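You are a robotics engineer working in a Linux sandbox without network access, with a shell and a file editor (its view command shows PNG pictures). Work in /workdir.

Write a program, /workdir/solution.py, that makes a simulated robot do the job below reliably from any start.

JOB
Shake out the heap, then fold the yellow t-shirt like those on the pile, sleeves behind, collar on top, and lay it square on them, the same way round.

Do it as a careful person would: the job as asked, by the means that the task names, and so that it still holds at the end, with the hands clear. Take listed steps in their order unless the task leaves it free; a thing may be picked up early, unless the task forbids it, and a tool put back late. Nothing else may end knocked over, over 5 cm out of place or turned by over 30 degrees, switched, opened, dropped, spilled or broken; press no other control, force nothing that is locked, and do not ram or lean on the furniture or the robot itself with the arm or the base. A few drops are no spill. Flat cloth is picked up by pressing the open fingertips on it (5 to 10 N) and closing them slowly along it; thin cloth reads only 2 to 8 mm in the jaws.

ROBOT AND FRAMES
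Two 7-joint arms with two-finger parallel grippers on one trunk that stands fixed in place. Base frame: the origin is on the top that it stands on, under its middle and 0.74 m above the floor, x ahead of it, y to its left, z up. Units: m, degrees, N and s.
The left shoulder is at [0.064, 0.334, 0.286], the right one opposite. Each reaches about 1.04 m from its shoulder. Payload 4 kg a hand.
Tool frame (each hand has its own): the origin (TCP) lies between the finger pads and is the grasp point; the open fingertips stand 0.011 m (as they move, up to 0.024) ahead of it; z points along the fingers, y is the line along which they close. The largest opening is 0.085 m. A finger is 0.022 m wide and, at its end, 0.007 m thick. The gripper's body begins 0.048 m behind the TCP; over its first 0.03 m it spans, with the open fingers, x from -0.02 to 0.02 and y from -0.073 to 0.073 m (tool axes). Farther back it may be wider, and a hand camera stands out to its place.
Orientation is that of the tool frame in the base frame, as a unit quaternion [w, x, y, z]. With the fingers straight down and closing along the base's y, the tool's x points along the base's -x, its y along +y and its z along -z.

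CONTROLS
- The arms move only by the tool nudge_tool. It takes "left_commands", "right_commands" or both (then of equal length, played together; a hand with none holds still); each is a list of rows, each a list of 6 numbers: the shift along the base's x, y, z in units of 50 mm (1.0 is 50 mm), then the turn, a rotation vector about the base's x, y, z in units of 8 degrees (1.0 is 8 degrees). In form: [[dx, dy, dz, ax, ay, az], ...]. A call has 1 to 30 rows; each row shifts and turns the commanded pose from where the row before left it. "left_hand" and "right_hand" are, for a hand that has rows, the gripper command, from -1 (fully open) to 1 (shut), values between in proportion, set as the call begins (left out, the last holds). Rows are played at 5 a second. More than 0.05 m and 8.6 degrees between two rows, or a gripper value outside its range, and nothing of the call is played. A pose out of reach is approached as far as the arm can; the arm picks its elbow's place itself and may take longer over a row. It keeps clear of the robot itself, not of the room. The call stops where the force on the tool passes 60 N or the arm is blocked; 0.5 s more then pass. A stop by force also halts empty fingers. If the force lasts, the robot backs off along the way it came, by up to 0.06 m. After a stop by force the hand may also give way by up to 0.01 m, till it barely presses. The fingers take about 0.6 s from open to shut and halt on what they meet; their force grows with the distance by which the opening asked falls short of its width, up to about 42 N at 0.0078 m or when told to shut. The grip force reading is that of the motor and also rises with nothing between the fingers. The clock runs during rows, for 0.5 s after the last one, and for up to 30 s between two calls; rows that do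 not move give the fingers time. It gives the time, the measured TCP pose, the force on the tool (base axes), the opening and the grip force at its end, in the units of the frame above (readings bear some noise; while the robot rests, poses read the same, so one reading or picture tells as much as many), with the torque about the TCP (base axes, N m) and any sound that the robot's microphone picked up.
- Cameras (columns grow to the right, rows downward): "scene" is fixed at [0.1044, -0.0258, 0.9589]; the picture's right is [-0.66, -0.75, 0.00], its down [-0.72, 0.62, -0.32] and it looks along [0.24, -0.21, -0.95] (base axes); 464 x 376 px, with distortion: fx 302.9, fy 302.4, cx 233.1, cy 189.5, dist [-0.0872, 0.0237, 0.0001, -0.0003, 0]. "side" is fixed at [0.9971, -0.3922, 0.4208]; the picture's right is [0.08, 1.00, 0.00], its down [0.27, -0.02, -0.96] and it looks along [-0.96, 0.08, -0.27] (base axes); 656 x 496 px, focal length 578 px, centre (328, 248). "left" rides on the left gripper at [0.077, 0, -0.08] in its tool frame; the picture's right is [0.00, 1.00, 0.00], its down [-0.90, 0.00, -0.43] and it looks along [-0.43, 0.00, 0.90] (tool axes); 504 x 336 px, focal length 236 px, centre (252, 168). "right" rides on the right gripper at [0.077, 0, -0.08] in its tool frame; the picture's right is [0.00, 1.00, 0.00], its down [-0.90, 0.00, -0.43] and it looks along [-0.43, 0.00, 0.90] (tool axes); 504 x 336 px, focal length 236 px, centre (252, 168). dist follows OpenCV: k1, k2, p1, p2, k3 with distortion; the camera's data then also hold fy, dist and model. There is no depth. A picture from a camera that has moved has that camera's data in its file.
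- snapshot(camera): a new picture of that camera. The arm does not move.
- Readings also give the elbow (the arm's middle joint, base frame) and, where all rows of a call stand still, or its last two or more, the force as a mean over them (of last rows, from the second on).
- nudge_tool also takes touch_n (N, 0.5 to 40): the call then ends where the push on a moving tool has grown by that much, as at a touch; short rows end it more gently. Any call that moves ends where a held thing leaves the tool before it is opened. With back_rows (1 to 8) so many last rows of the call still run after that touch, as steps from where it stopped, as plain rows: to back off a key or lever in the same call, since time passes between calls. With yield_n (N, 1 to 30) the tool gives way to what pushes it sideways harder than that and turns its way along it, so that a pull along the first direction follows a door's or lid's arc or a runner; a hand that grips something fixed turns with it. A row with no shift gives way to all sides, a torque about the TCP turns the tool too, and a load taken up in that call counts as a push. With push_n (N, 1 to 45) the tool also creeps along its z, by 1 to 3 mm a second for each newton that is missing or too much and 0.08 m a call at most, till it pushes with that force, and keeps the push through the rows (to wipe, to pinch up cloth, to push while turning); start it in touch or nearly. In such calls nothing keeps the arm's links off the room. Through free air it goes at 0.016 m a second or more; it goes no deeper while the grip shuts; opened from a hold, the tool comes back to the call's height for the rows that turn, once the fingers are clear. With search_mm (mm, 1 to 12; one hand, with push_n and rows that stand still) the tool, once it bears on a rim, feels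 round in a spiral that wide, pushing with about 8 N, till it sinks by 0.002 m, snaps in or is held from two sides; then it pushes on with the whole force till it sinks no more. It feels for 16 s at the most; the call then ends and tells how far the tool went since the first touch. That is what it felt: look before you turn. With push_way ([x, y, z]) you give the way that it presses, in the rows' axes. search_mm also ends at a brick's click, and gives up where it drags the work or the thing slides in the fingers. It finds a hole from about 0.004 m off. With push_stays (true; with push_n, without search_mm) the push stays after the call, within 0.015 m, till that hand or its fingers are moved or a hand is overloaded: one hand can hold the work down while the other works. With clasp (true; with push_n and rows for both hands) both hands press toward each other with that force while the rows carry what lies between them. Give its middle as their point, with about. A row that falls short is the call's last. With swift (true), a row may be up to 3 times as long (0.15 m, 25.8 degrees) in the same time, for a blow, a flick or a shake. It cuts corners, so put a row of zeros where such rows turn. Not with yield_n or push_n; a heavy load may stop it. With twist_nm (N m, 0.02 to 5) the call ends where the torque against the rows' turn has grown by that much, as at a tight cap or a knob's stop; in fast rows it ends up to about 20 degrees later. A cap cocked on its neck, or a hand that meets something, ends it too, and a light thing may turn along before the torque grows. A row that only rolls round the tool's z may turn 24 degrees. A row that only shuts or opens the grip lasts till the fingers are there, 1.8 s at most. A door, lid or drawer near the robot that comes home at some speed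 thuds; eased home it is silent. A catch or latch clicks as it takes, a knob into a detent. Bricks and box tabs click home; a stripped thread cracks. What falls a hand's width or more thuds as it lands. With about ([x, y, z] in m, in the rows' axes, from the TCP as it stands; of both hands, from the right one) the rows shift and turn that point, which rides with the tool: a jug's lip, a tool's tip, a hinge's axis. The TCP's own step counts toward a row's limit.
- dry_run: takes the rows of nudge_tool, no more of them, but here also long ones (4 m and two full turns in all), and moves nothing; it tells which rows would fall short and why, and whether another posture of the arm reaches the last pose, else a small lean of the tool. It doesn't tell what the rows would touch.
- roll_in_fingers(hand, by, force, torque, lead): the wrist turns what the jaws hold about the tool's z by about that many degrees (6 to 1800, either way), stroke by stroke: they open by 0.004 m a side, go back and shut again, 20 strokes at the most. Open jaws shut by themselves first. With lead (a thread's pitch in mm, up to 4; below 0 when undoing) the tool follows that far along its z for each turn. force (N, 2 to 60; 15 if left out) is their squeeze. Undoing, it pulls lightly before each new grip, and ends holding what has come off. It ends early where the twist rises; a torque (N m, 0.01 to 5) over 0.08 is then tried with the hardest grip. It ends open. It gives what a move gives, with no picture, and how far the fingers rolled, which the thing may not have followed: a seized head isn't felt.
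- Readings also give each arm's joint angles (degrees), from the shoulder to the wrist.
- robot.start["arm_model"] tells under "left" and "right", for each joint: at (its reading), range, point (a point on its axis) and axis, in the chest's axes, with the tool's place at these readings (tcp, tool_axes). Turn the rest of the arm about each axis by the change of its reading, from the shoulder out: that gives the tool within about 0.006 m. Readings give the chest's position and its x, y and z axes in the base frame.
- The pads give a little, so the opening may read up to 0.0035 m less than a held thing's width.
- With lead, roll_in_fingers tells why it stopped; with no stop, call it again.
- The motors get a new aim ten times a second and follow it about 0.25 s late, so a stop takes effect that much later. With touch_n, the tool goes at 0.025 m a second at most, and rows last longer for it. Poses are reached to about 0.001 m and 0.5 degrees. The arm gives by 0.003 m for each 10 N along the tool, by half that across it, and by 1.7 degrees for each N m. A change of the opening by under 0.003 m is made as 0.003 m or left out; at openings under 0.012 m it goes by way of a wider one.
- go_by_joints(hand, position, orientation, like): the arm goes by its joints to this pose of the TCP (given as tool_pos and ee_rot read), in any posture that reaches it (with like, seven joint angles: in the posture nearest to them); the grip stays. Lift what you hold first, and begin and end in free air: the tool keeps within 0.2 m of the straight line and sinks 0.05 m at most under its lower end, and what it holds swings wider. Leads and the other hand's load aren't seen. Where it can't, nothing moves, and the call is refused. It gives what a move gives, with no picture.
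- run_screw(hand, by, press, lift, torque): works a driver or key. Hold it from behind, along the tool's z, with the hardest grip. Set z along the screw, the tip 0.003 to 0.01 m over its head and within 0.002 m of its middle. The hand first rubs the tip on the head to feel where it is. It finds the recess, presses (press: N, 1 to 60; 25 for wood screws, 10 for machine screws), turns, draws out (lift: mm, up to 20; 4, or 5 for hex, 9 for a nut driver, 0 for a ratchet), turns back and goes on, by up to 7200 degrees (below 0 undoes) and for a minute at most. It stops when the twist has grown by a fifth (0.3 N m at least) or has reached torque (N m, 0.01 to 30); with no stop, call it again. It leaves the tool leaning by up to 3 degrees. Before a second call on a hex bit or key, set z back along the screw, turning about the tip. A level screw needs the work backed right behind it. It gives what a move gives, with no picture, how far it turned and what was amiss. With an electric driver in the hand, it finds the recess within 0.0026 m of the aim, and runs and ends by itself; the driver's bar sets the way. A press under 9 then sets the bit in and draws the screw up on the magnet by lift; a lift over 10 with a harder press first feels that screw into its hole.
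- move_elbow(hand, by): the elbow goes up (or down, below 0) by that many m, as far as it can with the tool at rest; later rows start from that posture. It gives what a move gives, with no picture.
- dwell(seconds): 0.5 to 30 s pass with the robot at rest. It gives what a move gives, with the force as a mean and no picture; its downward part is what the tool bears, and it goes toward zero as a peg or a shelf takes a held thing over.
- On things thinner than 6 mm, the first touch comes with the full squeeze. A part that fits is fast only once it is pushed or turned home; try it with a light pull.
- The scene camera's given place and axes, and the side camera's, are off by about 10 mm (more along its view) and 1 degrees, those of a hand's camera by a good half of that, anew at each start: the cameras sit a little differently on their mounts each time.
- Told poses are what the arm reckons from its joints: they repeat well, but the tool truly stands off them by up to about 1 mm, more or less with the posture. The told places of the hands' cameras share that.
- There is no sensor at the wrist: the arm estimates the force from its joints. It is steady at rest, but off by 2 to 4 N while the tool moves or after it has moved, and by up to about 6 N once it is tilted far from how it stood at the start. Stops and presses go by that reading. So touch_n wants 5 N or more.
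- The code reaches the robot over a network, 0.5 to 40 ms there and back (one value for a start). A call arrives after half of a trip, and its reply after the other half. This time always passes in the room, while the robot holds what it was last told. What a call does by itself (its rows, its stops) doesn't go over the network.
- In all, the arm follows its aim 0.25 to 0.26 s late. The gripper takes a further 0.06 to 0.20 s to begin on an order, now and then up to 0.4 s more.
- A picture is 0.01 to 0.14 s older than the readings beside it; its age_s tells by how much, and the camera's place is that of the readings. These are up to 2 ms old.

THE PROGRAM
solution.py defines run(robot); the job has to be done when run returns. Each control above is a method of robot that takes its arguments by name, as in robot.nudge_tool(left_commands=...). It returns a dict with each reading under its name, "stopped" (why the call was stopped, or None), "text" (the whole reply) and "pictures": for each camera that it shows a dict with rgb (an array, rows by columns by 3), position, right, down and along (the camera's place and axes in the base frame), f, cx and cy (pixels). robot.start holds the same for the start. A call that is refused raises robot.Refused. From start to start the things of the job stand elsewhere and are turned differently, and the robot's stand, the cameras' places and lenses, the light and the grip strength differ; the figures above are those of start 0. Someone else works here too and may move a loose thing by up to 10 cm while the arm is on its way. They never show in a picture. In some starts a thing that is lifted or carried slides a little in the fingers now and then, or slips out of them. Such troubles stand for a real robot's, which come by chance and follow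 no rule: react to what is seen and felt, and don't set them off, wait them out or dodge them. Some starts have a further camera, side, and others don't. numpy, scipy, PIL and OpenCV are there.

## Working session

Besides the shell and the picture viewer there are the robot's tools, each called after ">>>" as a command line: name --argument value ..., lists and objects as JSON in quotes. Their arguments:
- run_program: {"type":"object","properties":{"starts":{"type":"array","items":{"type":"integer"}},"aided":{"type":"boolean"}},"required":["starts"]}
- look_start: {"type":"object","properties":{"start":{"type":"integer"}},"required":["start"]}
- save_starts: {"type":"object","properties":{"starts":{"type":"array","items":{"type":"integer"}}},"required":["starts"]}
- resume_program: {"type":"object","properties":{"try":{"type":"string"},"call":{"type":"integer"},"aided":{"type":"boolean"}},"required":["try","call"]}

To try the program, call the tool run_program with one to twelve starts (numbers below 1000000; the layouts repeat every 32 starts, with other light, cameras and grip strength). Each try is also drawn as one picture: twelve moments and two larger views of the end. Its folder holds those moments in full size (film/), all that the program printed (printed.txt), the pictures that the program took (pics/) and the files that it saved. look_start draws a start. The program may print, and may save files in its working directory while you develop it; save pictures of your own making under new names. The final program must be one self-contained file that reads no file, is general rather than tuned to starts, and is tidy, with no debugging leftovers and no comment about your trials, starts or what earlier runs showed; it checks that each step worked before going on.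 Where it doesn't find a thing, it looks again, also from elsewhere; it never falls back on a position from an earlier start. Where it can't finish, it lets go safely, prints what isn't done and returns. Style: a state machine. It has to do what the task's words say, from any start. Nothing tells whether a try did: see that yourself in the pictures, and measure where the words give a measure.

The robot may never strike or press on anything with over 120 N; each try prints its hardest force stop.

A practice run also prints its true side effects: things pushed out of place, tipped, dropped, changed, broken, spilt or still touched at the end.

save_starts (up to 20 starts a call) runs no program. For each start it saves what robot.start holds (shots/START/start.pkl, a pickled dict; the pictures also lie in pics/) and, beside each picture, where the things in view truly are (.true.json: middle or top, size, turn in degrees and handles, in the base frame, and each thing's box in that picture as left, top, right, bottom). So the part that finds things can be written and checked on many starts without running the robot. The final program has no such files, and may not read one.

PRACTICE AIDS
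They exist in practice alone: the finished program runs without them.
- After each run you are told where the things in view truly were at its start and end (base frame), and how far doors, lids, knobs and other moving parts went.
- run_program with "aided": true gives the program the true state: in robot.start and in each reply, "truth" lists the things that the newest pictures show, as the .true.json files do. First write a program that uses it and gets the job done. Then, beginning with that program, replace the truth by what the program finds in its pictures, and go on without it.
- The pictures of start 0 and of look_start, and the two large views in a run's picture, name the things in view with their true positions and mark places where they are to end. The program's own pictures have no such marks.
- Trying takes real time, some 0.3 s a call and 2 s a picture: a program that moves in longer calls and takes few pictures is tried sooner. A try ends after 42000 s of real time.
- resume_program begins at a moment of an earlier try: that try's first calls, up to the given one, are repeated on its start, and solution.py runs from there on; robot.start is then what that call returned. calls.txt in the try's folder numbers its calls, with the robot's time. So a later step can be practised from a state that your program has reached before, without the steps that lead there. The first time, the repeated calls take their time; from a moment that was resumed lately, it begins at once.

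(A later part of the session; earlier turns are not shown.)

```bash
cd /workdir; sed -n 330,720p dev/final.py
```

```text
        gap = np.minimum(gap * TopView.CELL, 0.04)
        dots = np.concatenate([np.linspace(a, b, int(np.linalg.norm(b - a) / 0.015) + 1, endpoint=False)
                               for a, b in zip(outline, outline[1:])])
        dots = dots[dots[:, 1] > 0.11]
        shifts = np.mgrid[-0.06:0.061:0.005, -0.11:0.031:0.005].reshape(2, -1).T
        best = np.inf, frame
        for turn in range(-18, 19, 2):
            turned = frame.shifted(0, 0, turn)
            places = turned.xy(shifts[:, None] + dots)
            cells = np.clip(np.rint((places - TopView.CORNER) / TopView.CELL), 0, np.array(TopView.SHAPE) - 1)
            misfit = gap[tuple(cells.astype(int).T)].T
            misfit = np.where(places[..., 0] > TABLE_FRONT + 0.03, np.minimum(misfit, 0.015), misfit).mean(axis=1)
            if misfit.min() < best[0]:
                best = misfit.min(), turned.shifted(*shifts[misfit.argmin()])
        return best

    def span(self, frame, v):
        """The least and the greatest u of the cloth at a v of a frame."""
        uv = frame.uv(self.points)
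        across = uv[np.abs(uv[:, 1] - v) < 0.003, 0]
        if len(across) == 0:
            raise Setback("the shirt is shorter than it should be")
        return np.array([across.min(), across.max()])

    def body_frame(self, heading):
        """The frame of cloth that lies along a heading, from the middle of its near end along its sides."""
        frame = Frame(self.points.mean(axis=0), heading)
        for _ in range(2):
            frame = frame.shifted(0, np.percentile(frame.uv(self.points)[:, 1], 0.5))
            stations = np.arange(0.04, 0.205, 0.01)
            slope, offset = np.polyfit(stations, [self.span(frame, v).mean() for v in stations], 1)
            frame = frame.shifted(offset, 0, np.degrees(np.arctan(slope)))
        return frame


def rectangle(points, heading):
    """The frame at the middle of the rectangle round some points, and its width and length."""
    angle = cv2.minAreaRect((points * 1000).astype(np.float32))[2]
    frame = Frame(points.mean(axis=0), nearest_angle(angle, heading, 90))
    low, high = np.percentile(frame.uv(points), [0.2, 99.8], axis=0)
    return frame.shifted(*(low + high) / 2), high - low


def end_of(points, frame, u, sign=1):
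    """The v at which the cloth ends, along a frame or against it, over a finger's width at a u."""
    uv = frame.uv(points)
    along = uv[np.abs(uv[:, 0] - u) < 0.011, 1]
    if len(along) == 0:
        raise Setback("the shirt is narrower than it should be")
    return sign * np.max(sign * along)


def shoulder_line(points, frame):
    """The frame midway between the shoulders of a strip that lies along a frame, and how far the left one leads."""
    uv = frame.uv(points)
    uv = uv[np.abs(uv[:, 0]) < 0.15]
    if np.sum(uv[:, 1] > ARMPIT[1]) < 4000:
        raise Setback("the shoulders are not where they should be")
    chest = uv[np.abs(uv[:, 1] - np.percentile(uv[:, 1], 99.5) + 0.06) < 0.015, 0]
    middle = np.percentile(chest, [0.5, 99.5]).mean()
    left, right = (end_of(points, frame, middle + sign * SHOULDER_U) for sign in (1, -1))
    return frame.shifted(middle, (left + right) / 2), (left - right) / 2


def seams(picture, frame):
    """How much dark lines show on the pile, where its collar would be if that lay along a frame."""
    view = TopView(picture, PILE_TOP)
    shade = np.log(view.sample(picture["rgb"].mean(axis=2)) + 8)
    lines = np.maximum(cv2.GaussianBlur(shade, (0, 0), 4) - cv2.GaussianBlur(shade, (0, 0), 1), 0)
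    collar = (np.abs(frame.uv(view.points(np.ones(view.SHAPE))) - (0, 0.06)) < (0.05, 0.022)).all(axis=1)
    return np.linalg.norm(lines.ravel()[collar])


class Pile:
    """The top shirt of the pile; its frame's v points away from the robot."""

    RIM = 0.012     # its shaded rim does not show in its colour

    def __init__(self, frame, size, collar_near=True):
        self.frame, self.size, self.collar_near = frame, size, collar_near

    def gap(self, points):
        """How far points of the table lie outside the pile; below zero on it."""
        out = np.abs(self.frame.uv(points)) - self.size / 2
        return np.linalg.norm(np.maximum(out, 0), axis=-1) + np.minimum(out.max(axis=-1), 0)

    @staticmethod
    def top(picture):
        """The points of the top shirt that a picture shows."""
        view = TopView(picture, PILE_TOP - 0.014)
        red, blue, _ = colour_ratios(picture)
        rows, columns = np.indices(red.shape)
        rays = rays_of(picture, columns, rows)
        y = picture["position"][1] + rays[..., 1] * picture["position"][2] / np.maximum(-rays[..., 2], 1e-3)
        dyed = (red < -0.25) & (blue - red > 0.3) & (y > TABLE_RIGHT + 0.1)
        cells = view.blob(dyed)
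        if cells.any():
            cells = view.blob(dyed & (np.abs(blue - np.median(view.sample(blue)[cells])) < 0.4))
        return view.points(cells)

    @classmethod
    def find(cls, picture):
        points = cls.top(picture)
        if len(points) * TopView.CELL ** 2 < 0.03:
            return None
        frame, size = rectangle(points, 0)
        if size.min() < 0.17 or size.max() > 0.3:
            return None
        near, *others = (seams(picture, frame.shifted(0, 0, turn)) for turn in (180, 0, 90, -90))
        return cls(frame, size + cls.RIM, near > 0.5 * max(others))

    def moved(self, picture):
        """The pile at its new place, if a picture that shows at least its far end has it elsewhere; else None."""
        points = self.top(picture)
        if len(points) * TopView.CELL ** 2 < 0.008 or self.gap(points).max() < 0.015 and \
                self.frame.uv(points)[:, 1].max() > self.size[1] / 2 - 0.025:
            return None
        frame, size = rectangle(points, self.frame.heading)
        if abs(size[0] - self.size[0]) > 0.035:
            return None
        return Pile(frame.shifted(0, (size[1] + self.RIM - self.size[1]) / 2), self.size, self.collar_near)


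def hanging_mask(picture):
    """The yellow cloth that hangs into a hand's picture from above."""
    labels, _ = ndimage.label(ndimage.binary_opening(yellow(picture)[:FREE_ROWS]))
    return ndimage.binary_fill_holes(np.isin(labels, labels[1][labels[1] > 0]))


def lowest_pixel(picture):
    """Column and row of the lowest end of the hanging cloth, or None."""
    rows, columns = np.nonzero(hanging_mask(picture))
    if len(rows) < 150:
        return None
    return np.array([columns[rows >= rows.max() - 8].mean(), rows.max()])


def shading(picture, mask):
    """Light and shade on the cloth, against a plain ground."""
    shade = cv2.GaussianBlur(np.log(picture["rgb"][:FREE_ROWS, :, :2].mean(axis=2, dtype=np.float32) + 8), (0, 0), 0.7)
    return np.where(mask, shade - np.median(shade[mask]), np.float32(0.5))


def likeness(a, b):
    """How well two pictures agree round each pixel."""
    def mean(image):
        return cv2.blur(image, (9, 9))

    spread = (mean(a * a) - mean(a) ** 2) * (mean(b * b) - mean(b) ** 2)
    return (mean(a * b) - mean(a) * mean(b)) / np.sqrt(np.abs(spread) + 1e-8) - 2 * np.minimum(np.abs(a - b), 0.3)


def hanging_surface(pictures):
    """Points on the lower end of hanging cloth: each pixel of the first picture, at the depth
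    at which the other pictures agree best with it."""
    masks = [hanging_mask(picture) for picture in pictures]
    shades = [shading(picture, mask) for picture, mask in zip(pictures, masks)]
    rows, columns = np.nonzero(masks[0])
    window = np.s_[max(rows.max() - 60, 0):rows.max() + 6, max(columns.min() - 5, 0):columns.max() + 6]
    rows, columns = (index[window] for index in np.indices(masks[0].shape))
    cloth, eye, rays = masks[0][window], pictures[0]["position"], rays_of(pictures[0], columns, rows)
    depths, scores = 1 / np.linspace(1 / 0.1, 1 / 0.4, 100), []
    for depth in depths:
        score = 0
        for picture, shade in zip(pictures[1:], shades[1:]):
            maps = [coordinate.astype(np.float32) for coordinate in project(picture, eye + depth * rays)]
            score += likeness(shades[0][window], cv2.remap(shade, *maps, cv2.INTER_LINEAR, None, cv2.BORDER_REPLICATE))
        scores.append(cv2.GaussianBlur(score * cloth, (0, 0), 6))
    return (eye + depths[np.argmax(scores, axis=0), None] * rays)[cloth]


def lowest_tail(cloth):
    """The middle of the lowest few centimetres of hanging cloth, at the height of its end."""
    bottom = np.partition(cloth[:, 2], 10)[10]
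    end = cloth[cloth[:, 2] <= bottom + 0.005]
    end = end[np.argmin(np.linalg.norm(end - np.median(end, axis=0), axis=1))]
    tail = cloth[(cloth[:, 2] < bottom + 0.03) & (np.linalg.norm(cloth[:, :2] - end[:2], axis=1) < 0.035)]
    return np.r_[np.median(tail[:, :2], axis=0), bottom]


def diagonal_outline(hand):
    """The outline of a shirt that was drawn along by a hem corner and, in one hand, the far sleeve
    tip, in the frame of the hands; the free tip is its fourth point."""
    points = np.vstack([HEM, ARMPIT, CUFF, TIP, SHOULDER_SEAM, NECK, np.array([NECK, SHOULDER_SEAM, TIP]) * [-1, 1]])
    held = Frame((points[0] + points[-1]) / 2, heading_of(points[0] - points[-1]) + 90)
    return held.uv(points) * [SIGN[hand], 1]


# ---------------------------------------------------------------- moving

class Arms:
    """Both arms, moved by poses of the fingertips."""

    def __init__(self, robot):
        self.robot, self.readings = robot, robot.start
        self.mounts = dict.fromkeys(HANDS, np.zeros(6))

    @property
    def time(self):
        return self.readings["time"]

    def pose(self, hand):
        w, x, y, z = self.readings[hand + "_ee_rot"]
        turn = Rotation.from_quat([x, y, z, w])
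        axis = turn.apply([0, 0, 1])
        lean = lean_of(axis)
        place = pose(*(self.readings[hand + "_tool_pos"] + TIP_AHEAD * axis), 0, *lean)
        yaw = heading_of((Rotation.from_rotvec([lean[1], -lean[0], 0], degrees=True).inv() * turn).apply([1, 0, 0]))
        # Of the yaws a full turn apart, the one that the rolls of forearm and wrist come to.
        toward, angles = heading_of(place[:2] - SHOULDER[hand][:2]), self.angles(hand)
        place[3] = nearest_angle(yaw, toward - SIGN[hand] * (angles[4] + angles[6]))
        return place

    def angles(self, hand):
        return list(self.readings[hand + "_joint angles"])

    def opening(self, hand):
        return self.readings[hand + "_opening"]

    def holds(self, hand):
        return EMPTY < self.opening(hand) < 0.02

    def expect_hold(self, *hands):
        for hand in hands:
            if not self.holds(hand):
                raise Setback(f"the {hand} hand holds no cloth")

    def tension(self):
        """How hard the cloth draws the hands toward each other."""
        return (self.readings["right_ft_force"][1] - self.readings["left_ft_force"][1]) / 2

    def look(self, hand):
        return remounted(self.robot.snapshot(camera=hand)["pictures"][hand], self.mounts[hand])

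    def _call(self, control, **arguments):
        try:
            self.readings = control(**arguments)
        except self.robot.Refused as refusal:
            raise Setback(f"a move was refused ({refusal})") from None
        if self.readings["stopped"] and "touch_n" not in arguments:
            raise Setback(f"a move was stopped ({self.readings['stopped']})")

    def _play(self, rows, widths, **options):
        for hand, width in widths.items():
            options[hand + "_hand"] = float(np.clip(1 - 2 * width / OPEN, -1, 1))
        for first in range(0, max(map(len, rows.values())), 30):
            commands = {hand + "_commands": np.asarray(part[first:first + 30], float).tolist()
                        for hand, part in rows.items()}
            self._call(self.robot.nudge_tool, **commands, **options)

    def move(self, paths, widths=None, step=0.09, turn=20):
        """Lead each hand through its poses, in step, by at most so much a row, and see that it arrives."""
        widths = widths or {}
        tracks = self._follow({**{hand: [self.pose(hand)] for hand in widths}, **paths}, widths, step, turn)
        misses = self._misses(tracks)
        if misses[-1] > 0.012:
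            # Long rows fall short where the joints must turn fast: go the rest of the way in short ones.
            reached = min(np.argmin(misses), len(misses) - 2)
            self._follow({hand: track[reached + 1:] for hand, track in tracks.items()}, {}, 0.025, 6)
            if self._misses(tracks)[-1] > 0.03:
                raise Setback("a hand did not get where it was sent")

    def _misses(self, tracks):
        """How far the hands stand from each stage of their tracks; 10 degrees count as 0.02 m."""
        weights = np.repeat([1, 0.002], 3)
        return np.max([np.linalg.norm((track - self.pose(hand)) * weights, axis=1)
                       for hand, track in tracks.items()], axis=0)

    def _follow(self, paths, widths, step, turn, **options):
        tracks = {hand: [self.pose(hand)] for hand in paths}
        for leg in range(max(map(len, paths.values()))):
            ways = {hand: path[min(leg, len(path) - 1)] - tracks[hand][-1] for hand, path in paths.items()}
            count = max(max(np.linalg.norm(way[:3]) / step, np.linalg.norm(way[3:]) / turn) for way in ways.values())
            for hand, way in ways.items():
                tracks[hand] += list(tracks[hand][-1] + np.linspace(0, way, max(int(np.ceil(count)), 1) + 1)[1:])
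        if step > 0.045 or turn > 8:
            options["swift"] = True
        self._play({hand: list(map(self._row, track, track[1:])) for hand, track in tracks.items()}, widths, **options)
        return tracks

    def touch(self, hand, place):
        """Go toward a pose until the hand meets something."""
        self._follow({hand: [place]}, {}, 0.01, 8, touch_n=6)

    @staticmethod
    def _row(start, end):
        shift = end[:3] - start[:3] - TIP_AHEAD * (finger_axis(end) - finger_axis(start))
        turn = (orientation(end) * orientation(start).inv()).as_rotvec(degrees=True)
        return np.r_[shift / 0.05, turn / 8]

    def grip(self, hands, width, **options):
        self._play({hand: np.zeros((1, 6)) for hand in hands}, dict.fromkeys(hands, width), **options)

    def wait(self, seconds):
        self._call(self.robot.dwell, seconds=seconds)

    def shake(self, hands, height, times=2):
        down, up = [0, 0, -height / 0.05, 0, 0, 0], [0, 0, height / 0.05, 0, 0, 0]
        self._play({hand: [down, up] * times for hand in hands}, {}, swift=True)
        self.expect_hold(*hands)

    def raise_elbows(self, hands, limit=35):
        """Bring up an elbow that has swung far round the line from shoulder to wrist."""
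        for hand in hands:
            line = wrist_of(self.pose(hand)) - SHOULDER[hand]
            out = np.cross(line, self.readings[hand + "_elbow"] - SHOULDER[hand])
            upright = np.cross(line, [0, 0, 1])
            if out @ upright < np.cos(np.radians(limit)) * np.linalg.norm(out) * np.linalg.norm(upright):
                self._call(self.robot.move_elbow, hand=hand, by=0.3)

    def by_joints(self, hand, place, **options):
        x, y, z, w = orientation(place).as_quat()
        self._call(self.robot.go_by_joints, hand=hand, position=(place[:3] - TIP_AHEAD * finger_axis(place)).tolist(),
                   orientation=[w, x, y, z], **options)

    def unwind(self, places):
        """Bring the arms, whose hands stand high and free at some places, back to their plain posture."""
        for hand, place in places.items():
            with suppress(Setback):
                self.raise_elbows([hand], limit=20 if abs(self.angles(hand)[2]) > 30 else 35)
                angles = self.angles(hand)
                # An upright upper arm gathers twist between the first and the third joint.
                if abs(angles[2]) > 22 and abs(angles[1]) < 25:
                    self.by_joints(hand, place, like=[nearest_angle(angles[0] - angles[2], 0), 0, 0] + angles[3:])
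                if angles[5] < 0:
                    self.turn_wrist_over(hand, place)

    def turn_wrist_over(self, hand, place):
        """A wrist that is bent the wrong way can be turned over while the hand is nearly in line with the forearm."""
        wrist = wrist_of(place)
        axis = wrist - self.readings[hand + "_elbow"] + 0.08 * finger_axis(place)
        axis /= np.linalg.norm(axis)
        straight = pose(*(wrist + WRIST_BEHIND * axis), self.pose(hand)[3], *lean_of(axis))
        self.move({hand: [straight]}, step=0.06)
        angles = self.angles(hand)
        self.by_joints(hand, straight, like=angles[:4] + [0, -angles[5], nearest_angle(angles[4] + angles[6], 0)])
        self.move({hand: [place]}, step=0.06)

    def hover(self, places, width, via=None, height=0.07):
        """Bring the opened hands above their places."""
        via = via or {}
        self.move({hand: via.get(hand, []) + [raised(place, height)] for hand, place in places.items()},
                  dict.fromkeys(places, width))
        self.raise_elbows(places)

    def pinch(self, places, slack=None):
        """Press the fingertips on flat cloth and close them along it, shifting by the slack."""
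        self.move({hand: [raised(place, 0.003 + 0.011 * np.sin(np.radians(np.linalg.norm(place[4:]))))]
                   for hand, place in places.items()}, step=0.035, turn=8)
        rows = {hand: np.zeros((3, 6)) for hand in places}
        for hand, shift in (slack or {}).items():
            rows[hand][2, :2] = shift / 0.05
        self._play(rows, {}, push_n=7)
        self.grip(places, 0, push_n=7)

    def let_go(self, paths, width=0.024):
        """Open a little and follow paths that stroke the pinched cloth flat."""
        self.grip(paths, width)
        self.move(paths, step=0.06)


# ---------------------------------------------------------------- the job

class State(Enum):
    CALIBRATE = auto()
    SURVEY = auto()
    PICK_UP = auto()
    REGRASP = auto()
    LAY_OUT = auto()
    TAKE_TIPS = auto()
    TAKE_HEM = auto()
    TURN_OVER = auto()
    DRAPE = auto()
    FOLD_LEFT = auto()
    FOLD_RIGHT = auto()
    DRAW_IN = auto()
    TAKE_SHOULDERS = auto()
    LAND = auto()
    FOLD_HALF = auto()
    INSPECT = auto()
    RECOVER = auto()
    DONE = auto()


class Job:
    """Each state is the method of its name, which returns the next state."""

    TABLE_VIEW = pose(0.38, -0.13, 0.445, 0, 5)
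    STRIP_VIEW = pose(0.38, -0.13, 0.37, 0, 7)
    PILE_VIEW = pose(0.32, 0.27, 0.336, 0, 11)
    # Frames to fold in, at the middle of the hem; its right corner is as near to the arm's base as may be.
```

```bash
cd /workdir; sed -n 720,1060p dev/final.py
```

```text
    # Frames to fold in, at the middle of the hem; its right corner is as near to the arm's base as may be.
    WORKPLACES = [Frame((0.105, -0.271), heading).shifted(HEM[0], 0) for heading in (0, -2, -4)]

    def __init__(self, robot):
        self.arms = Arms(robot)
        self.state = State.CALIBRATE
        self.pile = None        # the pile, as last seen
        self.shirt = None       # the shirt, as last seen
        self.heaped = True      # the shirt still lies as it was found
        self.holder = None      # the hand by which the shirt hangs
        self.grabs = 0          # lowest points taken since it was picked up
        self.drop = None        # how far it is expected to hang down from that hand
        self.visits = Counter()  # how often each state was entered since it was picked up
        self.span = None        # distance of the hands at which it is just taut
        self.targets = {}       # corners to take next: hand -> (point, outward heading)
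        self.slant = 0.0        # how far the left shoulder is held ahead of the middle between the two
        self.landing = None     # the v of the pile at which the hands stand as the hem touches it
        self.setbacks = 0       # how many there were since a step last worked
        self.face_up = False    # draped by its hem as it is, it would lie face up

    def run(self):
        try:
            while self.state is not State.DONE:
                if self.arms.time > TIME_LIMIT:
                    raise GiveUp("the time is up")
                if self.setbacks > 8:
                    raise GiveUp("the arms get no farther")
                self.step()
            print("The shirt lies folded on the pile.")
        except GiveUp as reason:
            self.put_down()
            print(f"Not done: the shirt is not neatly folded on the pile; {reason} ({self.state.name}).")

    def step(self):
        self.visits[self.state] += 1
        try:
            following = getattr(self, self.state.name.lower())()
            if self.state is not State.RECOVER:
                self.setbacks = 0
            self.state = following
        except (Setback, ValueError, IndexError) as setback:  # the last two: a picture that makes no sense
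            print(f"{self.state.name}: {setback}.")
            self.state, self.setbacks = State.RECOVER, self.setbacks + 1

    # ---- looking

    def clear_of_table(self, hand):
        """A hand's pose, taken up from the table and away from the arms' bases and the other hand."""
        x, y, z, *turn = self.arms.pose(hand)
        too_near = max(0.24 - np.linalg.norm(self.arms.pose(OTHER[hand])[:3] - (x, y, z)), 0)
        return pose(max(x, 0.17), y + SIGN[hand] * too_near / 2, max(z, 0.18), *turn)

    def pile_view(self):
        if self.pile is None:
            return self.PILE_VIEW
        x, y = self.pile.frame.origin
        return pose(max(x - 0.02, 0.3), y, *self.PILE_VIEW[2:])

    def step_back(self, view=TABLE_VIEW):
        """Open hands: the right one looks down on the table, the left one on the pile."""
        views = {"left": self.pile_view(), "right": view}
        self.arms.move({hand: [self.clear_of_table(hand), views[hand]] for hand in HANDS}, dict.fromkeys(HANDS, OPEN))
        self.arms.unwind(views)

    def see_shirt(self, height=0.008):
        """Look for the shirt with the right hand, from other places too if need be."""
        start = self.arms.pose("right")
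        for shift in (None, (0.1, 0, 0.05), (0, -0.15, 0.05), (0.05, 0.12, 0.1)):
            if shift:
                self.arms.move({"right": [start + pose(*shift)]})
            self.shirt = Shirt(self.arms.look("right"), height)
            if self.shirt.area > 0.01:
                return self.shirt
        raise GiveUp("it is nowhere to be seen on the table")

    def see_pile(self):
        """Look for the pile with the left hand, from other places too if need be."""
        start = self.arms.pose("left")
        for shift in (None, (0, 0, 0.12), (0.05, 0.15, 0.1), (0.1, -0.08, 0.1)):
            if shift:
                self.arms.move({"left": [start + pose(*shift)]})
            pile = Pile.find(self.arms.look("left"))
            if pile:
                self.pile = pile
                return pile
        raise GiveUp("the pile is nowhere to be seen")

    def workplace(self):
        """The frame in which to fold: the straightest one whose left sleeve is clear of the pile."""
        sleeve = np.linspace(CUFF, TIP, 10) + (0.01, 0)
        clear = [frame for frame in self.WORKPLACES if self.pile.gap(frame.xy(sleeve)).min() > 0.004]
        return (clear + self.WORKPLACES[-1:])[0]

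    def calibrate(self):
        arms, pictures = self.arms, {hand: [] for hand in HANDS}
        places = {"left": pose(0.34, 0.25, 0.3), "right": pose(0.38, -0.2, 0.3)}
        arms.move({hand: [self.clear_of_table(hand)] for hand in HANDS}, dict.fromkeys(HANDS, OPEN))
        for change in (pose(0, 0, 0, -90), pose(-0.01, 0, 0.03, 0, 25), pose(0, 0, 0, 90), pose(0, 0, 0.08, 0, 5)):
            arms.move({hand: [places[hand] + change] for hand in HANDS})
            for hand in HANDS:
                pictures[hand].append(arms.look(hand))
        for hand in HANDS:
            error = mounting_error(pictures[hand])
            if error is None:
                print(f"The {hand} camera could not be checked; it is taken to sit as told.")
            else:
                arms.mounts[hand] = error
        return State.SURVEY

    # ---- shaking out

    def survey(self):
        self.step_back()
        if self.visits[State.FOLD_HALF] and not self.fault():
            return State.INSPECT
        self.see_shirt(0.05 if self.heaped else 0.015)
        if self.pile is None:
            self.see_pile()
        return State.PICK_UP

    def pick_up(self):
        arms = self.arms
        arms.move({"right": [level("right", 0.52, -0.33, 0.3)]})
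        points = self.look_from_above()
        if self.heaped:
            self.heaped = False
            arms.move({"left": [pose(*points.mean(axis=0), z, -90) for z in (0.15, 0.05)]}, step=0.05)
            arms.grip(["left"], 0)
        else:
            self.pinch_anywhere(points)
        arms.expect_hold("left")
        self.visits.clear()
        arms.move({"left": [at_height(arms.pose("left"), 0.3), level("left", HANG_X, 0, 0.58)]})
        return self.shake_out("left", 0.3)

    def look_from_above(self):
        """Points well inside the shirt as the left hand sees it from above, wherever it lies by then."""
        points = self.shirt.points
        for _ in range(3):
            middle = points.mean(axis=0)
            self.arms.move({"left": [pose(*middle, 0.26, -90)]})
            points = Shirt(self.arms.look("left"), 0.06 if self.heaped else 0.035).inner
            if len(points) < 400:
                raise Setback("the shirt is no longer where it was seen")
            if np.linalg.norm(points.mean(axis=0) - middle) < 0.03:
                break
        return points

    def pinch_anywhere(self, points):
        """Pinch the shirt with the left hand near a far corner of it, however high it lies there. Where its
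        farthest point is on the hem, the corner on the other side is a sleeve."""
        handy = points[(points[:, 0] > 0.18) & (points[:, 0] < TABLE_FRONT - 0.02) & (points[:, 1] > -0.3)
                       & (np.linalg.norm(points - SHOULDER["left"][:2], axis=1) > 0.2)]
        if len(handy) == 0:
            handy = points
        middle = handy.mean(axis=0)
        end = handy[np.argmax(handy @ unit(45 if handy[np.argmax(handy[:, 0]), 1] < middle[1] else -45))]
        outward = heading_of(end - middle)
        inset = min(0.035 * self.visits[State.PICK_UP] - 0.025, np.linalg.norm(end - middle))
        # On the pile it is taken in the middle, where it is too thick for the jaws to catch the shirt below.
        aim = middle if self.pile.gap(end) < 0.03 else end - inset * unit(outward)
        place = pinch_pose("left", handy[np.argmin(np.linalg.norm(handy - aim, axis=1))], outward)
        self.arms.hover({"left": place}, 0.05, height=0.1)
        self.arms.touch("left", raised(place, -0.005))
        self.arms.grip(["left"], 0, push_n=7)

    def shake_out(self, hand, drop):
        """Shake the shirt that hangs about so far from one hand, and go on hand over hand."""
        self.holder, self.grabs, self.drop = hand, 0, drop
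        self.arms.shake([hand], 0.13, times=3)
        return State.REGRASP

    def regrasp(self):
        arms, holder, seeker = self.arms, self.holder, OTHER[self.holder]
        if self.visits[State.REGRASP] > 10:
            self.put_down()
            return State.SURVEY
        tail = self.find_tail()
        length = arms.pose(holder)[2] - tail[2]
        grab = level(seeker, *tail, lean=100)
        grab[:3] += 0.026 * finger_axis(grab)
        before = grab + pose(0, 0.1 * SIGN[seeker], -0.03)
        arms.move({seeker: [before, raised(grab, -0.03), raised(grab, 0.026)]}, step=0.05)
        arms.grip([seeker], 0)
        if not arms.holds(seeker):
            arms.move({seeker: [before]}, {seeker: OPEN})
            arms.shake([holder], 0.1)
            return State.REGRASP
        self.holder, self.grabs, self.drop = seeker, self.grabs + 1, 0.5
        # The hands part and come to one height, so that the cloth hangs free between them.
        apart = min(length, 0.5) / 4
        middle = (arms.pose(holder)[2] + tail[2]) / 2
        paths = {holder: [level(holder, HANG_X, apart * SIGN[holder], middle + apart)],
                 seeker: [level(seeker, HANG_X, apart * SIGN[seeker], middle - apart)]}
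        if self.grabs >= 2 and length > 0.485 or self.grabs >= 3 and length > 0.44:
            self.visits[State.TAKE_TIPS] = 0
            self.span = min(length - 0.01, 0.49)
            self.spread(paths, {hand: -90 * SIGN[hand] for hand in HANDS})
            return State.LAY_OUT
        for hand in HANDS:
            paths[hand].append(level(hand, HANG_X, 1.2 * apart * SIGN[hand], 0.6))
        arms.move(paths)
        arms.expect_hold(seeker)
        arms.move({holder: [arms.pose(holder), arms.pose(holder) + pose(0, 0.07 * SIGN[holder], -0.03)],
                   seeker: [arms.pose(seeker), raised(arms.pose(seeker), 0.08)]}, {holder: OPEN})
        return State.REGRASP

    def find_tail(self):
        """Hang the shirt up and find its lowest point from three views of the free hand."""
        arms, holder, seeker = self.arms, self.holder, OTHER[self.holder]
        top, eye = self.drop + 0.29, 0.28

        def view(x=0.0, z=0.0):
            return level(seeker, HANG_X + x, 0.17 * SIGN[seeker], eye + z, lean=98)

        for _ in range(5):
            arms.move({holder: [level(holder, HANG_X, 0, top)], seeker: [view()]}, {seeker: OPEN})
            arms.expect_hold(holder)
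            picture = arms.look(seeker)
            end = lowest_pixel(picture)
            if end is None:
                eye, top = min(eye + 0.07, 0.4), max(top - 0.05, 0.52)
            elif end[1] < 45:
                eye += 0.05
            elif end[1] > 175:
                eye, top = max(eye - 0.04, 0.2), min(top + 0.04, 0.85)
            else:
                pictures = [self.look_when_still(seeker, end)]
                for x, z in ((0.07, 0.015), (-0.07, -0.015)):
                    arms.move({seeker: [view(x, z)]}, step=0.075)
                    pictures.append(arms.look(seeker))
                if all(lowest_pixel(picture) is not None for picture in pictures):
                    return lowest_tail(hanging_surface(pictures))
        raise Setback("the lowest point of the hanging shirt was not found")

    def look_when_still(self, hand, end):
        """A picture of the hanging shirt once its end has stopped swinging."""
        for _ in range(5):
            self.arms.wait(0.6)
            picture = self.arms.look(hand)
            before, end = end, lowest_pixel(picture)
            if end is None or np.linalg.norm(end - before) < 2.5:
                break
        return picture

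    # ---- spreading

    def over_front(self, x, z, lean, yaws):
        """Poses of both hands that hold the shirt spread across the table."""
        right = min(-0.15 - self.span / 2, -0.345) if self.span < 0.47 else -0.345
        return {hand: pose(x, right + self.span * (hand == "left"), z, yaws[hand], lean, -20 * SIGN[hand])
                for hand in HANDS}

    def spread(self, paths, yaws):
        """Go on from some paths to hold the shirt just taut, above the table's front."""
        ends = self.over_front(0.54, 0.47, 20, yaws)
        self.arms.move({hand: paths[hand] + [ends[hand]] for hand in HANDS})
        self.arms.expect_hold(*HANDS)
        self.ease_span(6)

    def ease_span(self, limit):
        """Hold the shirt less wide from now on if it pulls harder than a limit."""
        tension = self.arms.tension()
        if tension > limit:
            self.span -= min((tension - limit / 2) / CLOTH_STIFFNESS, 0.03)

    def lay_out(self):
        arms = self.arms
        yaws = {hand: arms.pose(hand)[3] for hand in HANDS}
        arms.shake(HANDS, 0.11, times=3)
        # Held by its sleeves it is drawn farther, for the whole hem to come onto the table.
        last = (0.16, 0.06, -30) if self.visits[State.TAKE_TIPS] else (0.215, 0.06, -22)
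        way = [self.over_front(*point, yaws) for point in
               [(0.63, 0.41, 25), (0.62, 0.27, 15), (0.5, 0.17, 5), (0.36, 0.11, -5), last]]
        way[-1]["right"][2] = 0.03
        arms.move({hand: [places[hand] for places in way] for hand in HANDS}, step=0.07)
        arms.expect_hold(*HANDS)
        line = Frame((arms.pose("left")[:2] + arms.pose("right")[:2]) / 2, 0)
        arms.grip(["right"], 0.03)
        arms.move({"right": [arms.pose("right") + shift for shift in (pose(0.02, -0.03, 0.05), pose(0.05, 0, 0.15))]
                   + [self.TABLE_VIEW]}, {"right": OPEN})
        arms.unwind({"right": self.TABLE_VIEW})
        shirt = self.see_shirt()
        outlines = {hand: diagonal_outline(hand) for hand in HANDS}
        fits = {hand: shirt.fit(outlines[hand], line) for hand in HANDS}
        tip = min(HANDS, key=lambda hand: fits[hand][0])
        (misfit, frame), hem = fits[tip], shirt.bare_hem()
        if hem and (self.visits[State.TAKE_TIPS] or misfit > 0.008):
            self.face_up = self.face_up and not shirt.shows_print(self.pile, 0.035)
            self.target_hem(hem)
            return State.TAKE_HEM
        if misfit > 0.011:
            if self.visits[State.LAY_OUT] > 1:
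                self.release_left()     # hand over hand, the same grips may come round again: begin with another
            raise Setback("the laid shirt shows no known outline")
        self.face_up = shirt.shows_print(self.pile)
        self.targets = {OTHER[tip]: (frame.xy(outlines[tip][3]), frame.heading - 28 * SIGN[tip])}
        if tip == "right":
            self.targets["right"] = (frame.xy(outlines[tip][-1] + (0.02, 0.03)), frame.heading - 90)
        return State.TAKE_TIPS

    def target_hem(self, hem):
        """Aim at the corners of a hem whose frame points away from the shirt."""
        self.targets = {hand: (hem.xy((HEM[0] * sign, 0)), hem.heading + 45 * sign) for hand, sign in SIGN.items()}

    def release_left(self):
        if self.arms.holds("left"):
            self.arms.grip(["left"], 0.03)

    def take_corners(self, place_for, via, slack=None):
        """Pinch the target corners, after a second look at each from just above it."""
        def places():
            return {hand: place_for(hand, self.on_table(point - 0.013 * unit(outward)), outward)
                    for hand, (point, outward) in self.targets.items()}

        self.aim(dict.fromkeys(self.targets, self.shirt), 0.07)
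        self.arms.hover(places(), 0.038, via, height=0.08)
        self.aim({hand: Shirt(self.arms.look(hand), 0.005) for hand in self.targets}, 0.035)
        self.arms.pinch(places(), slack)

    def aim(self, shirts, radius):
        for hand, (point, outward) in self.targets.items():
            corner = shirts[hand].corner(point, outward, radius)
            if corner is None:
                raise Setback("a corner is not where it should be")
            self.targets[hand] = corner, outward

    @staticmethod
    def on_table(point):
        return np.array([min(point[0], TABLE_FRONT - 0.018), max(point[1], TABLE_RIGHT + 0.018)])

    def take_tips(self):
        arms = self.arms
        if self.visits[State.TAKE_TIPS] > 3:
            raise Setback("taking the sleeve tips does not bare the hem")
        if "left" in self.targets:
            self.release_left()
        self.take_corners(pinch_pose, {hand: [self.clear_of_table(hand)] for hand in self.targets})
        arms.expect_hold(*HANDS)
        here = {hand: arms.pose(hand) for hand in HANDS}
        self.span = np.clip(np.linalg.norm(here["left"][:2] - here["right"][:2]), 0.4, 0.46)
```

```bash
cd /workdir; sed -n 1060,1389p dev/final.py
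```

```text
        self.span = np.clip(np.linalg.norm(here["left"][:2] - here["right"][:2]), 0.4, 0.46)
        self.spread({hand: [raised(here[hand], 0.12)] for hand in HANDS}, {hand: here[hand][3] for hand in HANDS})
        return State.LAY_OUT

    def take_hem(self):
        arms = self.arms
        self.release_left()
        across = self.targets["left"][0] - self.targets["right"][0]
        hem = Frame((0, 0), nearest_angle(heading_of(across) - 90, 0))
        self.take_corners(lambda hand, point, _: pose(*point, 0, hem.heading - 45 * SIGN[hand]),
                          {hand: [self.clear_of_table(hand)] for hand in HANDS},
                          {hand: -0.012 * SIGN[hand] * hem.axes[0] for hand in HANDS})
        arms.expect_hold(*HANDS)
        left, right = arms.pose("left")[:2], arms.pose("right")[:2]
        if not 0.25 < np.linalg.norm(left - right) < 0.34:
            raise Setback("the corners taken are not those of the hem")
        hem, self.span = Frame((left + right) / 2, hem.heading), 2 * HEM[0] - 0.044
        up = self.by_hem(hem, [(-0.02, 0.18, 70, 10, 0)])
        aloft = self.by_hem(self.workplace().shifted(0, 0.39), [(0, 0.5, 90, 35, 0)])
        if abs(hem.heading) > 45:
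            turning = self.by_hem(Frame((0.42, -0.08), hem.heading / 2), [(0, 0.42, 90, 15, 0)])
            up = {hand: up[hand] + turning[hand] for hand in HANDS}
        arms.move({hand: up[hand] + aloft[hand] for hand in HANDS}, step=0.08)
        arms.shake(HANDS, 0.07)
        self.ease_span(4)
        return State.TURN_OVER if self.face_up else State.DRAPE

    def by_hem(self, frame, way):
        """Paths of the hands that hold the hem: rows of v, z, inward yaw, lean and extra width."""
        return {hand: [frame.pose(SIGN[hand] * (self.span / 2 + wider), v, z, -yaw * SIGN[hand], 0, lean)
                       for v, z, yaw, lean, wider in way] for hand in HANDS}

    def turn_over(self):
        arms = self.arms
        frame = Frame((0.36, -0.11), 75)
        turning = self.by_hem(Frame((0.43, -0.02), 40), [(0, 0.48, 90, 30, 0)])
        laying = self.by_hem(frame, [(0.25, 0.4, 85, 35, 0), (0.26, 0.29, 85, 20, 0), (0.18, 0.14, 95, 0, 0),
                                     (0.09, 0.06, 105, -15, 0), (0.035, 0.02, 110, -25, -0.003)])
        arms.move({hand: turning[hand] + laying[hand] for hand in HANDS}, step=0.07)
        arms.expect_hold(*HANDS)
        arms.let_go(self.by_hem(frame, [(0.025, 0.024, 110, -27, 0.008), (0, 0.02, 110, -27, 0.024),
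                                        (0, 0.1, 110, -27, 0.024)]))
        self.step_back()
        self.see_shirt()
        self.target_hem(frame.shifted(0, 0, 180))
        self.face_up = False
        return State.TAKE_HEM

    def drape(self):
        arms, frame = self.arms, self.workplace()
        arms.move(self.by_hem(frame, [(0.52, 0.48, 90, 35, 0), (0.51, 0.28, 90, 15, 0), (0.38, 0.16, 100, 0, 0),
                                      (0.2, 0.08, 120, -15, 0), (0.1, 0.045, 135, -25, 0),
                                      (0.035, 0.018, 135, -33, -0.003)]), step=0.07)
        arms.expect_hold(*HANDS)
        arms.let_go(self.by_hem(frame, [(0.025, 0.024, 135, -33, 0.008), (0.007, 0.02, 135, -36, 0.022),
                                        (0.01, 0.045, 135, -36, 0.019), (0.05, 0.12, 135, -33, 0.01)]))
        self.step_back()
        self.see_pile()
        shirt = self.see_shirt()
        body = shirt.body_frame(frame.heading)
        widths = [np.ptp(shirt.span(body, v)) for v in np.arange(0.04, 0.25, 0.03)]
        if min(widths) < 0.32 or max(widths) > 0.38:
            raise Setback("the shirt does not lie flat")
        cuffs = {hand: self.cuff(body, SIGN[hand]) for hand in HANDS}
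        self.face_up = shirt.shows_print(self.pile)
        if not self.face_up and min(u for u, _ in cuffs.values()) > 0.205:
            return State.FOLD_LEFT
        self.targets = {hand: (body.xy((u * SIGN[hand], v)), body.heading + 75 * SIGN[hand])
                        for hand, (u, v) in cuffs.items()}
        return State.TAKE_TIPS

    # ---- folding

    def cuff(self, body, sign):
        """How far out (u) a sleeve reaches, at the place (v) where it is best pinched."""
        uv = body.uv(self.shirt.points[self.shirt.points[:, 0] < TABLE_FRONT + 0.01]) * [sign, 1]
        uv = uv[uv[:, 1] > ARMPIT[1]]
        if len(uv) == 0:
            raise Setback("the shirt is shorter than it should be")
        v = uv[np.argmax(uv @ [0.97, 0.24]), 1] - 0.022
        return (self.shirt.span(body, v) * sign).max(), v

    def fold_left(self):
        self.fold_side(1)
        return State.FOLD_RIGHT

    def fold_right(self):
        self.fold_side(-1)
        return State.DRAW_IN

    def fold_side(self, sign):
        """Fold one side in: the left hand takes its hem corner and the right hand its cuff."""
        arms, shirt = self.arms, self.shirt
        body = shirt.body_frame(self.workplace().heading)
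        stations = np.arange(0.04, 0.25, 0.01)
        half_width = np.polyfit(stations, [np.ptp(shirt.span(body, v)) / 2 for v in stations], 1)
        strip = self.pile.size[0]
        flap = HEM[0] - strip / 2
        holds = {"left": ((shirt.span(body, 0.035) * sign).max(), 0.028), "right": self.cuff(body, sign)}
        # Leans along the shirt, at the start and at the end, that keep the two arms apart.
        leans = {"left": (-15, -15), "right": (0, 0)} if sign > 0 else {"left": (-27, -12), "right": (0, -12)}
        starts, folds, strokes = {}, {}, {}
        for hand, (edge, v) in holds.items():
            half = np.polyval(half_width, v)
            # The second flap makes up for half of what the first one left too wide or too narrow.
            crease = half - (flap if sign > 0 else (flap + 2 * half - strip) / 2)
            start = edge - 0.004
            while self.pile.gap(body.xy((sign * start, v))) < 0.028 and start > half + 0.01:
                start -= 0.005
            while np.linalg.norm(body.xy((sign * (start + 0.025), v)) - SHOULDER["right"][:2]) < BASE_CLEARANCE:
                start, v = start - 0.002, v + 0.004
            end = 2 * crease - start + 0.011
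            arch = min(0.04, 0.02 + 0.15 * (start - end))
            way = [(start, 0, 0), (start - 0.008, 0.7 * arch, 0), (start - 0.03, arch, 7), (end + 0.02, arch, 35),
                   (end, 0.018, 35), (end - 0.012, 0.026, 35), (end - 0.03, 0.032, 35), (end - 0.03, 0.12, 35)]
            path = [body.pose(sign * u, v, z, 0, sign * lean, np.interp(lean, (0, 35), leans[hand]))
                    for u, z, lean in way]
            starts[hand], folds[hand], strokes[hand] = path[0], path[1:5], path[5:]
        arms.hover(starts, 0.036, {"left": [body.pose(0.2, 0.1, 0.22, 0, 0, -15)],
                                   "right": [body.pose(0.15 * sign, 0.37, 0.3)]})
        arms.pinch(starts)
        arms.expect_hold(*HANDS)
        arms.move(folds, step=0.04, turn=8)
        arms.let_go(strokes)
        self.step_back()
        shirt = self.see_shirt()
        body = shirt.body_frame(body.heading)
        reach = max((shirt.span(body, v) * sign).max() for v in np.arange(0.02, 0.39, 0.02))
        if reach > (strip if sign < 0 else strip + flap) / 2 + 0.025:
            raise Setback("the side has not stayed folded in")

    def draw_in(self):
        """Slide the strip toward the robot, so that its shoulders come in from over the table's edge."""
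        arms, body = self.arms, self.shirt.body_frame(self.workplace().heading)
        drag = np.clip(body.xy((0, NECK[1]))[0] + 0.026 - TABLE_FRONT, 0.02, 0.1)
        way = [leaned_into_reach("right", body.pose(0, 0.065 + v, z, -90), body.heading + 90)
               for v, z in ((drag, 0), (drag - 0.01, 0.014), (0, 0.014), (-0.005, 0.1))]
        arms.hover({"right": way[0]}, 0.03)
        arms.pinch({"right": way[0]})
        arms.expect_hold("right")
        arms.move({"right": way[1:3]}, step=0.025, turn=8)
        arms.let_go({"right": way[3:]})
        return State.TAKE_SHOULDERS

    # ---- stacking

    def by_shoulders(self, frame, way):
        """Paths of the hands that hold the shoulders: rows of v, z and the tilt of the cloth, which lies
        face down at 0 and face up at 180. The jaws keep in line with the slope of the shoulders."""
        def place(hand, v, z, tilt):
            sign, (flat, upright) = SIGN[hand], unit(tilt)
            turn, lean_u = sign * SHOULDER_SLOPE[hand] * np.array([flat, -upright])
            if tilt == 0:
                lean_u, lean_v = -9 * unit(turn)[::-1]
            elif hand == "left":
                lean_v = np.interp(z, (0.25, 0.45), (-4, 28))
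            else:
                lean_v, lean_u = -4, max(lean_u, -16 * flat)
            along = (v, z) + sign * self.slant * unit(tilt)
            return leaned_into_reach(hand, frame.pose(sign * SHOULDER_U, *along, 90 + turn, lean_u, lean_v),
                                     frame.heading + 90 * (hand == "right"))

        return {hand: [place(hand, *row) for row in way] for hand in HANDS}

    def carry(self, frame, way, step=0.045):
        """Lead the strip by its shoulders."""
        self.arms.move(self.by_shoulders(frame, way), step=step, turn=8)
        self.arms.expect_hold(*HANDS)

    def take_shoulders(self):
        arms = self.arms
        self.step_back(self.STRIP_VIEW)
        self.see_pile()
        strip = self.see_shirt()
        shoulders, self.slant = shoulder_line(strip.points, strip.body_frame(self.workplace().heading))
        # The far fingers come down on the table just beyond the shoulders, and sweep up every layer.
        overhang = max(shoulders.xy((sign * SHOULDER_U, sign * self.slant))[0] for sign in SIGN.values()) \
            + 0.014 - TABLE_FRONT
        if overhang > 0.006 and self.visits[State.DRAW_IN] < 3:
            return State.DRAW_IN
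        grip = shoulders.shifted(0, -0.026 - max(overhang, 0))
        starts = {hand: path[0] for hand, path in self.by_shoulders(grip, [(0, 0.002, 0)]).items()}
        arms.hover(starts, 0.05, self.by_shoulders(grip, [(0, 0.22, 30)]))
        arms.pinch(starts)
        arms.move(self.by_shoulders(grip, [(-0.01, 0.06, 35)]), turn=8)
        if min(map(arms.opening, HANDS)) < ALL_LAYERS and self.visits[State.TAKE_SHOULDERS] < 4:
            arms.move(self.by_shoulders(grip, [(0.005, 0.015, 5)]), turn=8)
            arms.let_go(self.by_shoulders(grip, [(0.03, 0.02, 5), (0.04, 0.1, 5)]), 0.034)
            return State.TAKE_SHOULDERS
        self.carry(grip, [(-0.05, 0.15, 60), (-0.11, 0.3, 80), (-0.14, 0.42, 90), (-0.14, CARRY_HEIGHT, 90)])
        self.slant += PLUMB_SLANT
        self.landing, self.visits[State.LAND] = HEM_ON_PILE + 0.035, 0
        return State.LAND

    def land(self):
        """Set the hem of the hanging strip down on the pile and pay out its lower half; see how that lies."""
        arms, frame = self.arms, self.pile.frame.shifted(0, self.landing)
        last_try = self.visits[State.LAND] >= 4
        self.carry(frame, [(0, CARRY_HEIGHT, 90)])
        arms.raise_elbows(["right"])
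        arms.wait(1)
        moved = self.pile.moved(arms.look("right"))
        if moved and not last_try:
            self.pile = moved
            return State.LAND
        way = self.pay_out(frame)
        self.carry(frame, way, step=0.03)
        aside, ahead, width = self.hem_on_pile()
        if last_try or abs(aside) < 0.012 and abs(ahead) < 0.018 and -0.05 < width - self.pile.size[0] < 0.025:
            return State.FOLD_HALF
        self.carry(frame, [way[1], way[0], (0, CARRY_HEIGHT, 90)], step=0.03)
        # A strip that hangs askew is swung straight by holding one shoulder higher.
        self.slant -= np.clip(aside, -0.04, 0.04) * SHOULDER_U / HANGING
        self.landing -= np.clip(ahead, -0.04, 0.04)
        return State.LAND

    def pay_out(self, frame):
        """The way of the shoulders as the lower half is laid, kept within the right hand's reach."""
        def beyond(row):
            return beyond_reach("right", self.by_shoulders(frame, [row])["right"][0])

        way = []
        for laid in (-0.012, 0.05, 0.14, 0.2):
            rows = [(laid - short, PILE_TOP + HANGING - laid, 90) for short in np.arange(0, 0.07, 0.01)]
            way.append(next((row for row in rows if beyond(row) < 0.02), rows[-1]))
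        return way

    def hem_on_pile(self):
        """How far the laid hem lies to the left of its place on the pile and beyond it, and how wide it lies."""
        uv = self.pile.frame.uv(Shirt(self.arms.look("right"), PILE_TOP + 0.006).points)
        uv = uv[np.abs(uv[:, 0]) < 0.16]
        hem = np.percentile(uv[:, 1], 1)
        sides = np.percentile(uv[uv[:, 1] < hem + 0.05, 0], [0.5, 99.5])
        return sides.mean(), hem - HEM_ON_PILE, np.ptp(sides)

    def fold_half(self):
        """Bring the shoulders back over the lower half, to the pile's collar end."""
        start, end = self.landing + 0.2, 0.04 - self.pile.size[1] / 2
        self.arms.raise_elbows(HANDS)
        self.carry(self.pile.frame, [(start + part * (end - start), PILE_TOP + 0.025 + 0.2 * (1 - part) ** 0.85,
                                      90 + 80 * part) for part in (0.25, 0.5, 0.75, 1)], step=0.035)
        # The left hand's fingers and the right hand's camera keep clear of the left arm's base.
        nearest = self.pile.frame.xy([(SHOULDER_U, end), (-0.04, end - 0.03)])
        room = np.linalg.norm(nearest - SHOULDER["left"][:2], axis=1).min() - BASE_CLEARANCE
        past = end - np.clip(room - 0.022, 0.02, 0.06)
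        way = [(v, PILE_TOP + z, 170) for v, z in ((end - 0.02, 0.023), (past, 0.021), (past, 0.11), (0.02, 0.2))]
        paths = self.by_shoulders(self.pile.frame, way)
        paths["right"][2][:2] -= 0.045 * self.pile.frame.axes[0]    # it rises away from the left shoulder
        self.arms.let_go(paths, 0.034)
        return State.INSPECT

    def inspect(self):
        self.step_back()
        fault = self.fault()
        if fault:
            raise (Setback if self.arms.time < TIME_LIMIT - ROUND_TIME else GiveUp)(fault)
        if not self.pile.collar_near:
            raise GiveUp("the arms can only lay it with its collar toward the robot, and the pile lies otherwise")
        return State.DONE

    def fault(self):
        """What the left hand sees amiss with the shirt on the pile, if anything."""
        shirt = Shirt(self.arms.look("left"), PILE_TOP + 0.008)
        if shirt.area < 0.02:
            return "the shirt is not on the pile"
        if not shirt.shows_print():
            return "the front with the collar is not on top"
        low, high = np.percentile(self.pile.frame.uv(shirt.points), [0.2, 99.8], axis=0)
        if np.abs([low + self.pile.size / 2, high - self.pile.size / 2, high - low - self.pile.size]).max() > 0.025:
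            return "its edges are off those of the pile"
        if shirt.area < 0.83 * np.prod(high - low):
            return "it is not square"
        return None

    # ---- setbacks

    def recover(self):
        arms = self.arms
        arms.wait(1)
        arms.raise_elbows(HANDS)
        if self.setbacks > 1:
            return self.start_afresh()
        if not any(map(arms.holds, HANDS)):
            # Cloth that has caught on a finger is held once the hand is shut.
            arms.move({hand: [self.clear_of_table(hand)] for hand in HANDS})
            arms.grip(HANDS, 0)
        holding = [hand for hand in HANDS if arms.holds(hand)]
        if not holding:
            return State.SURVEY
        holder = self.holder if self.holder in holding else holding[0]
        free = OTHER[holder]
        if free in holding:
            arms.grip([free], 0.03)
        arms.move({hand: [self.clear_of_table(hand)] for hand in HANDS}, {free: OPEN})
        arms.move({holder: [level(holder, HANG_X, 0.1 * SIGN[holder], 0.6, lean=60), level(holder, HANG_X, 0, 0.7)],
                   free: [level(free, 0.5, 0.3 * SIGN[free], 0.35, lean=60)]})
        arms.raise_elbows(HANDS)
        return self.shake_out(holder, 0.48)

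    def start_afresh(self):
        """The arms may stand at the limits of their joints: let them find other postures, and lay the shirt down."""
        arms = self.arms
        if all(map(arms.holds, HANDS)):
            arms.grip(["right"], 0.03)
        for hand in HANDS:
            with suppress(Setback):
                arms.move({hand: [self.clear_of_table(hand)]})
            with suppress(Setback):
                arms.by_joints(hand, pose(0.42, 0.22 * SIGN[hand] - 0.1, 0.45))
        self.put_down()
        return State.SURVEY

    def put_down(self):
        """Lower whatever is held onto the table, let go of it and lift the hands clear."""
        arms = self.arms
        try:
            holding = [hand for hand in HANDS if arms.holds(hand)]
            if holding:
                sides = {hand: 0.12 if len(holding) == 2 else 0 if hand in holding else 0.3 for hand in HANDS}
                arms.move({hand: [self.clear_of_table(hand)] + [pose(0.38, -0.13 + sides[hand] * SIGN[hand], z)
                                                                for z in (0.45, 0.1 if hand in holding else 0.3)]
                           for hand in HANDS})
            arms.grip(HANDS, OPEN)
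            self.step_back()
        except Setback as setback:
            print(f"While letting go: {setback}.")


def run(robot):
    Job(robot).run()
```

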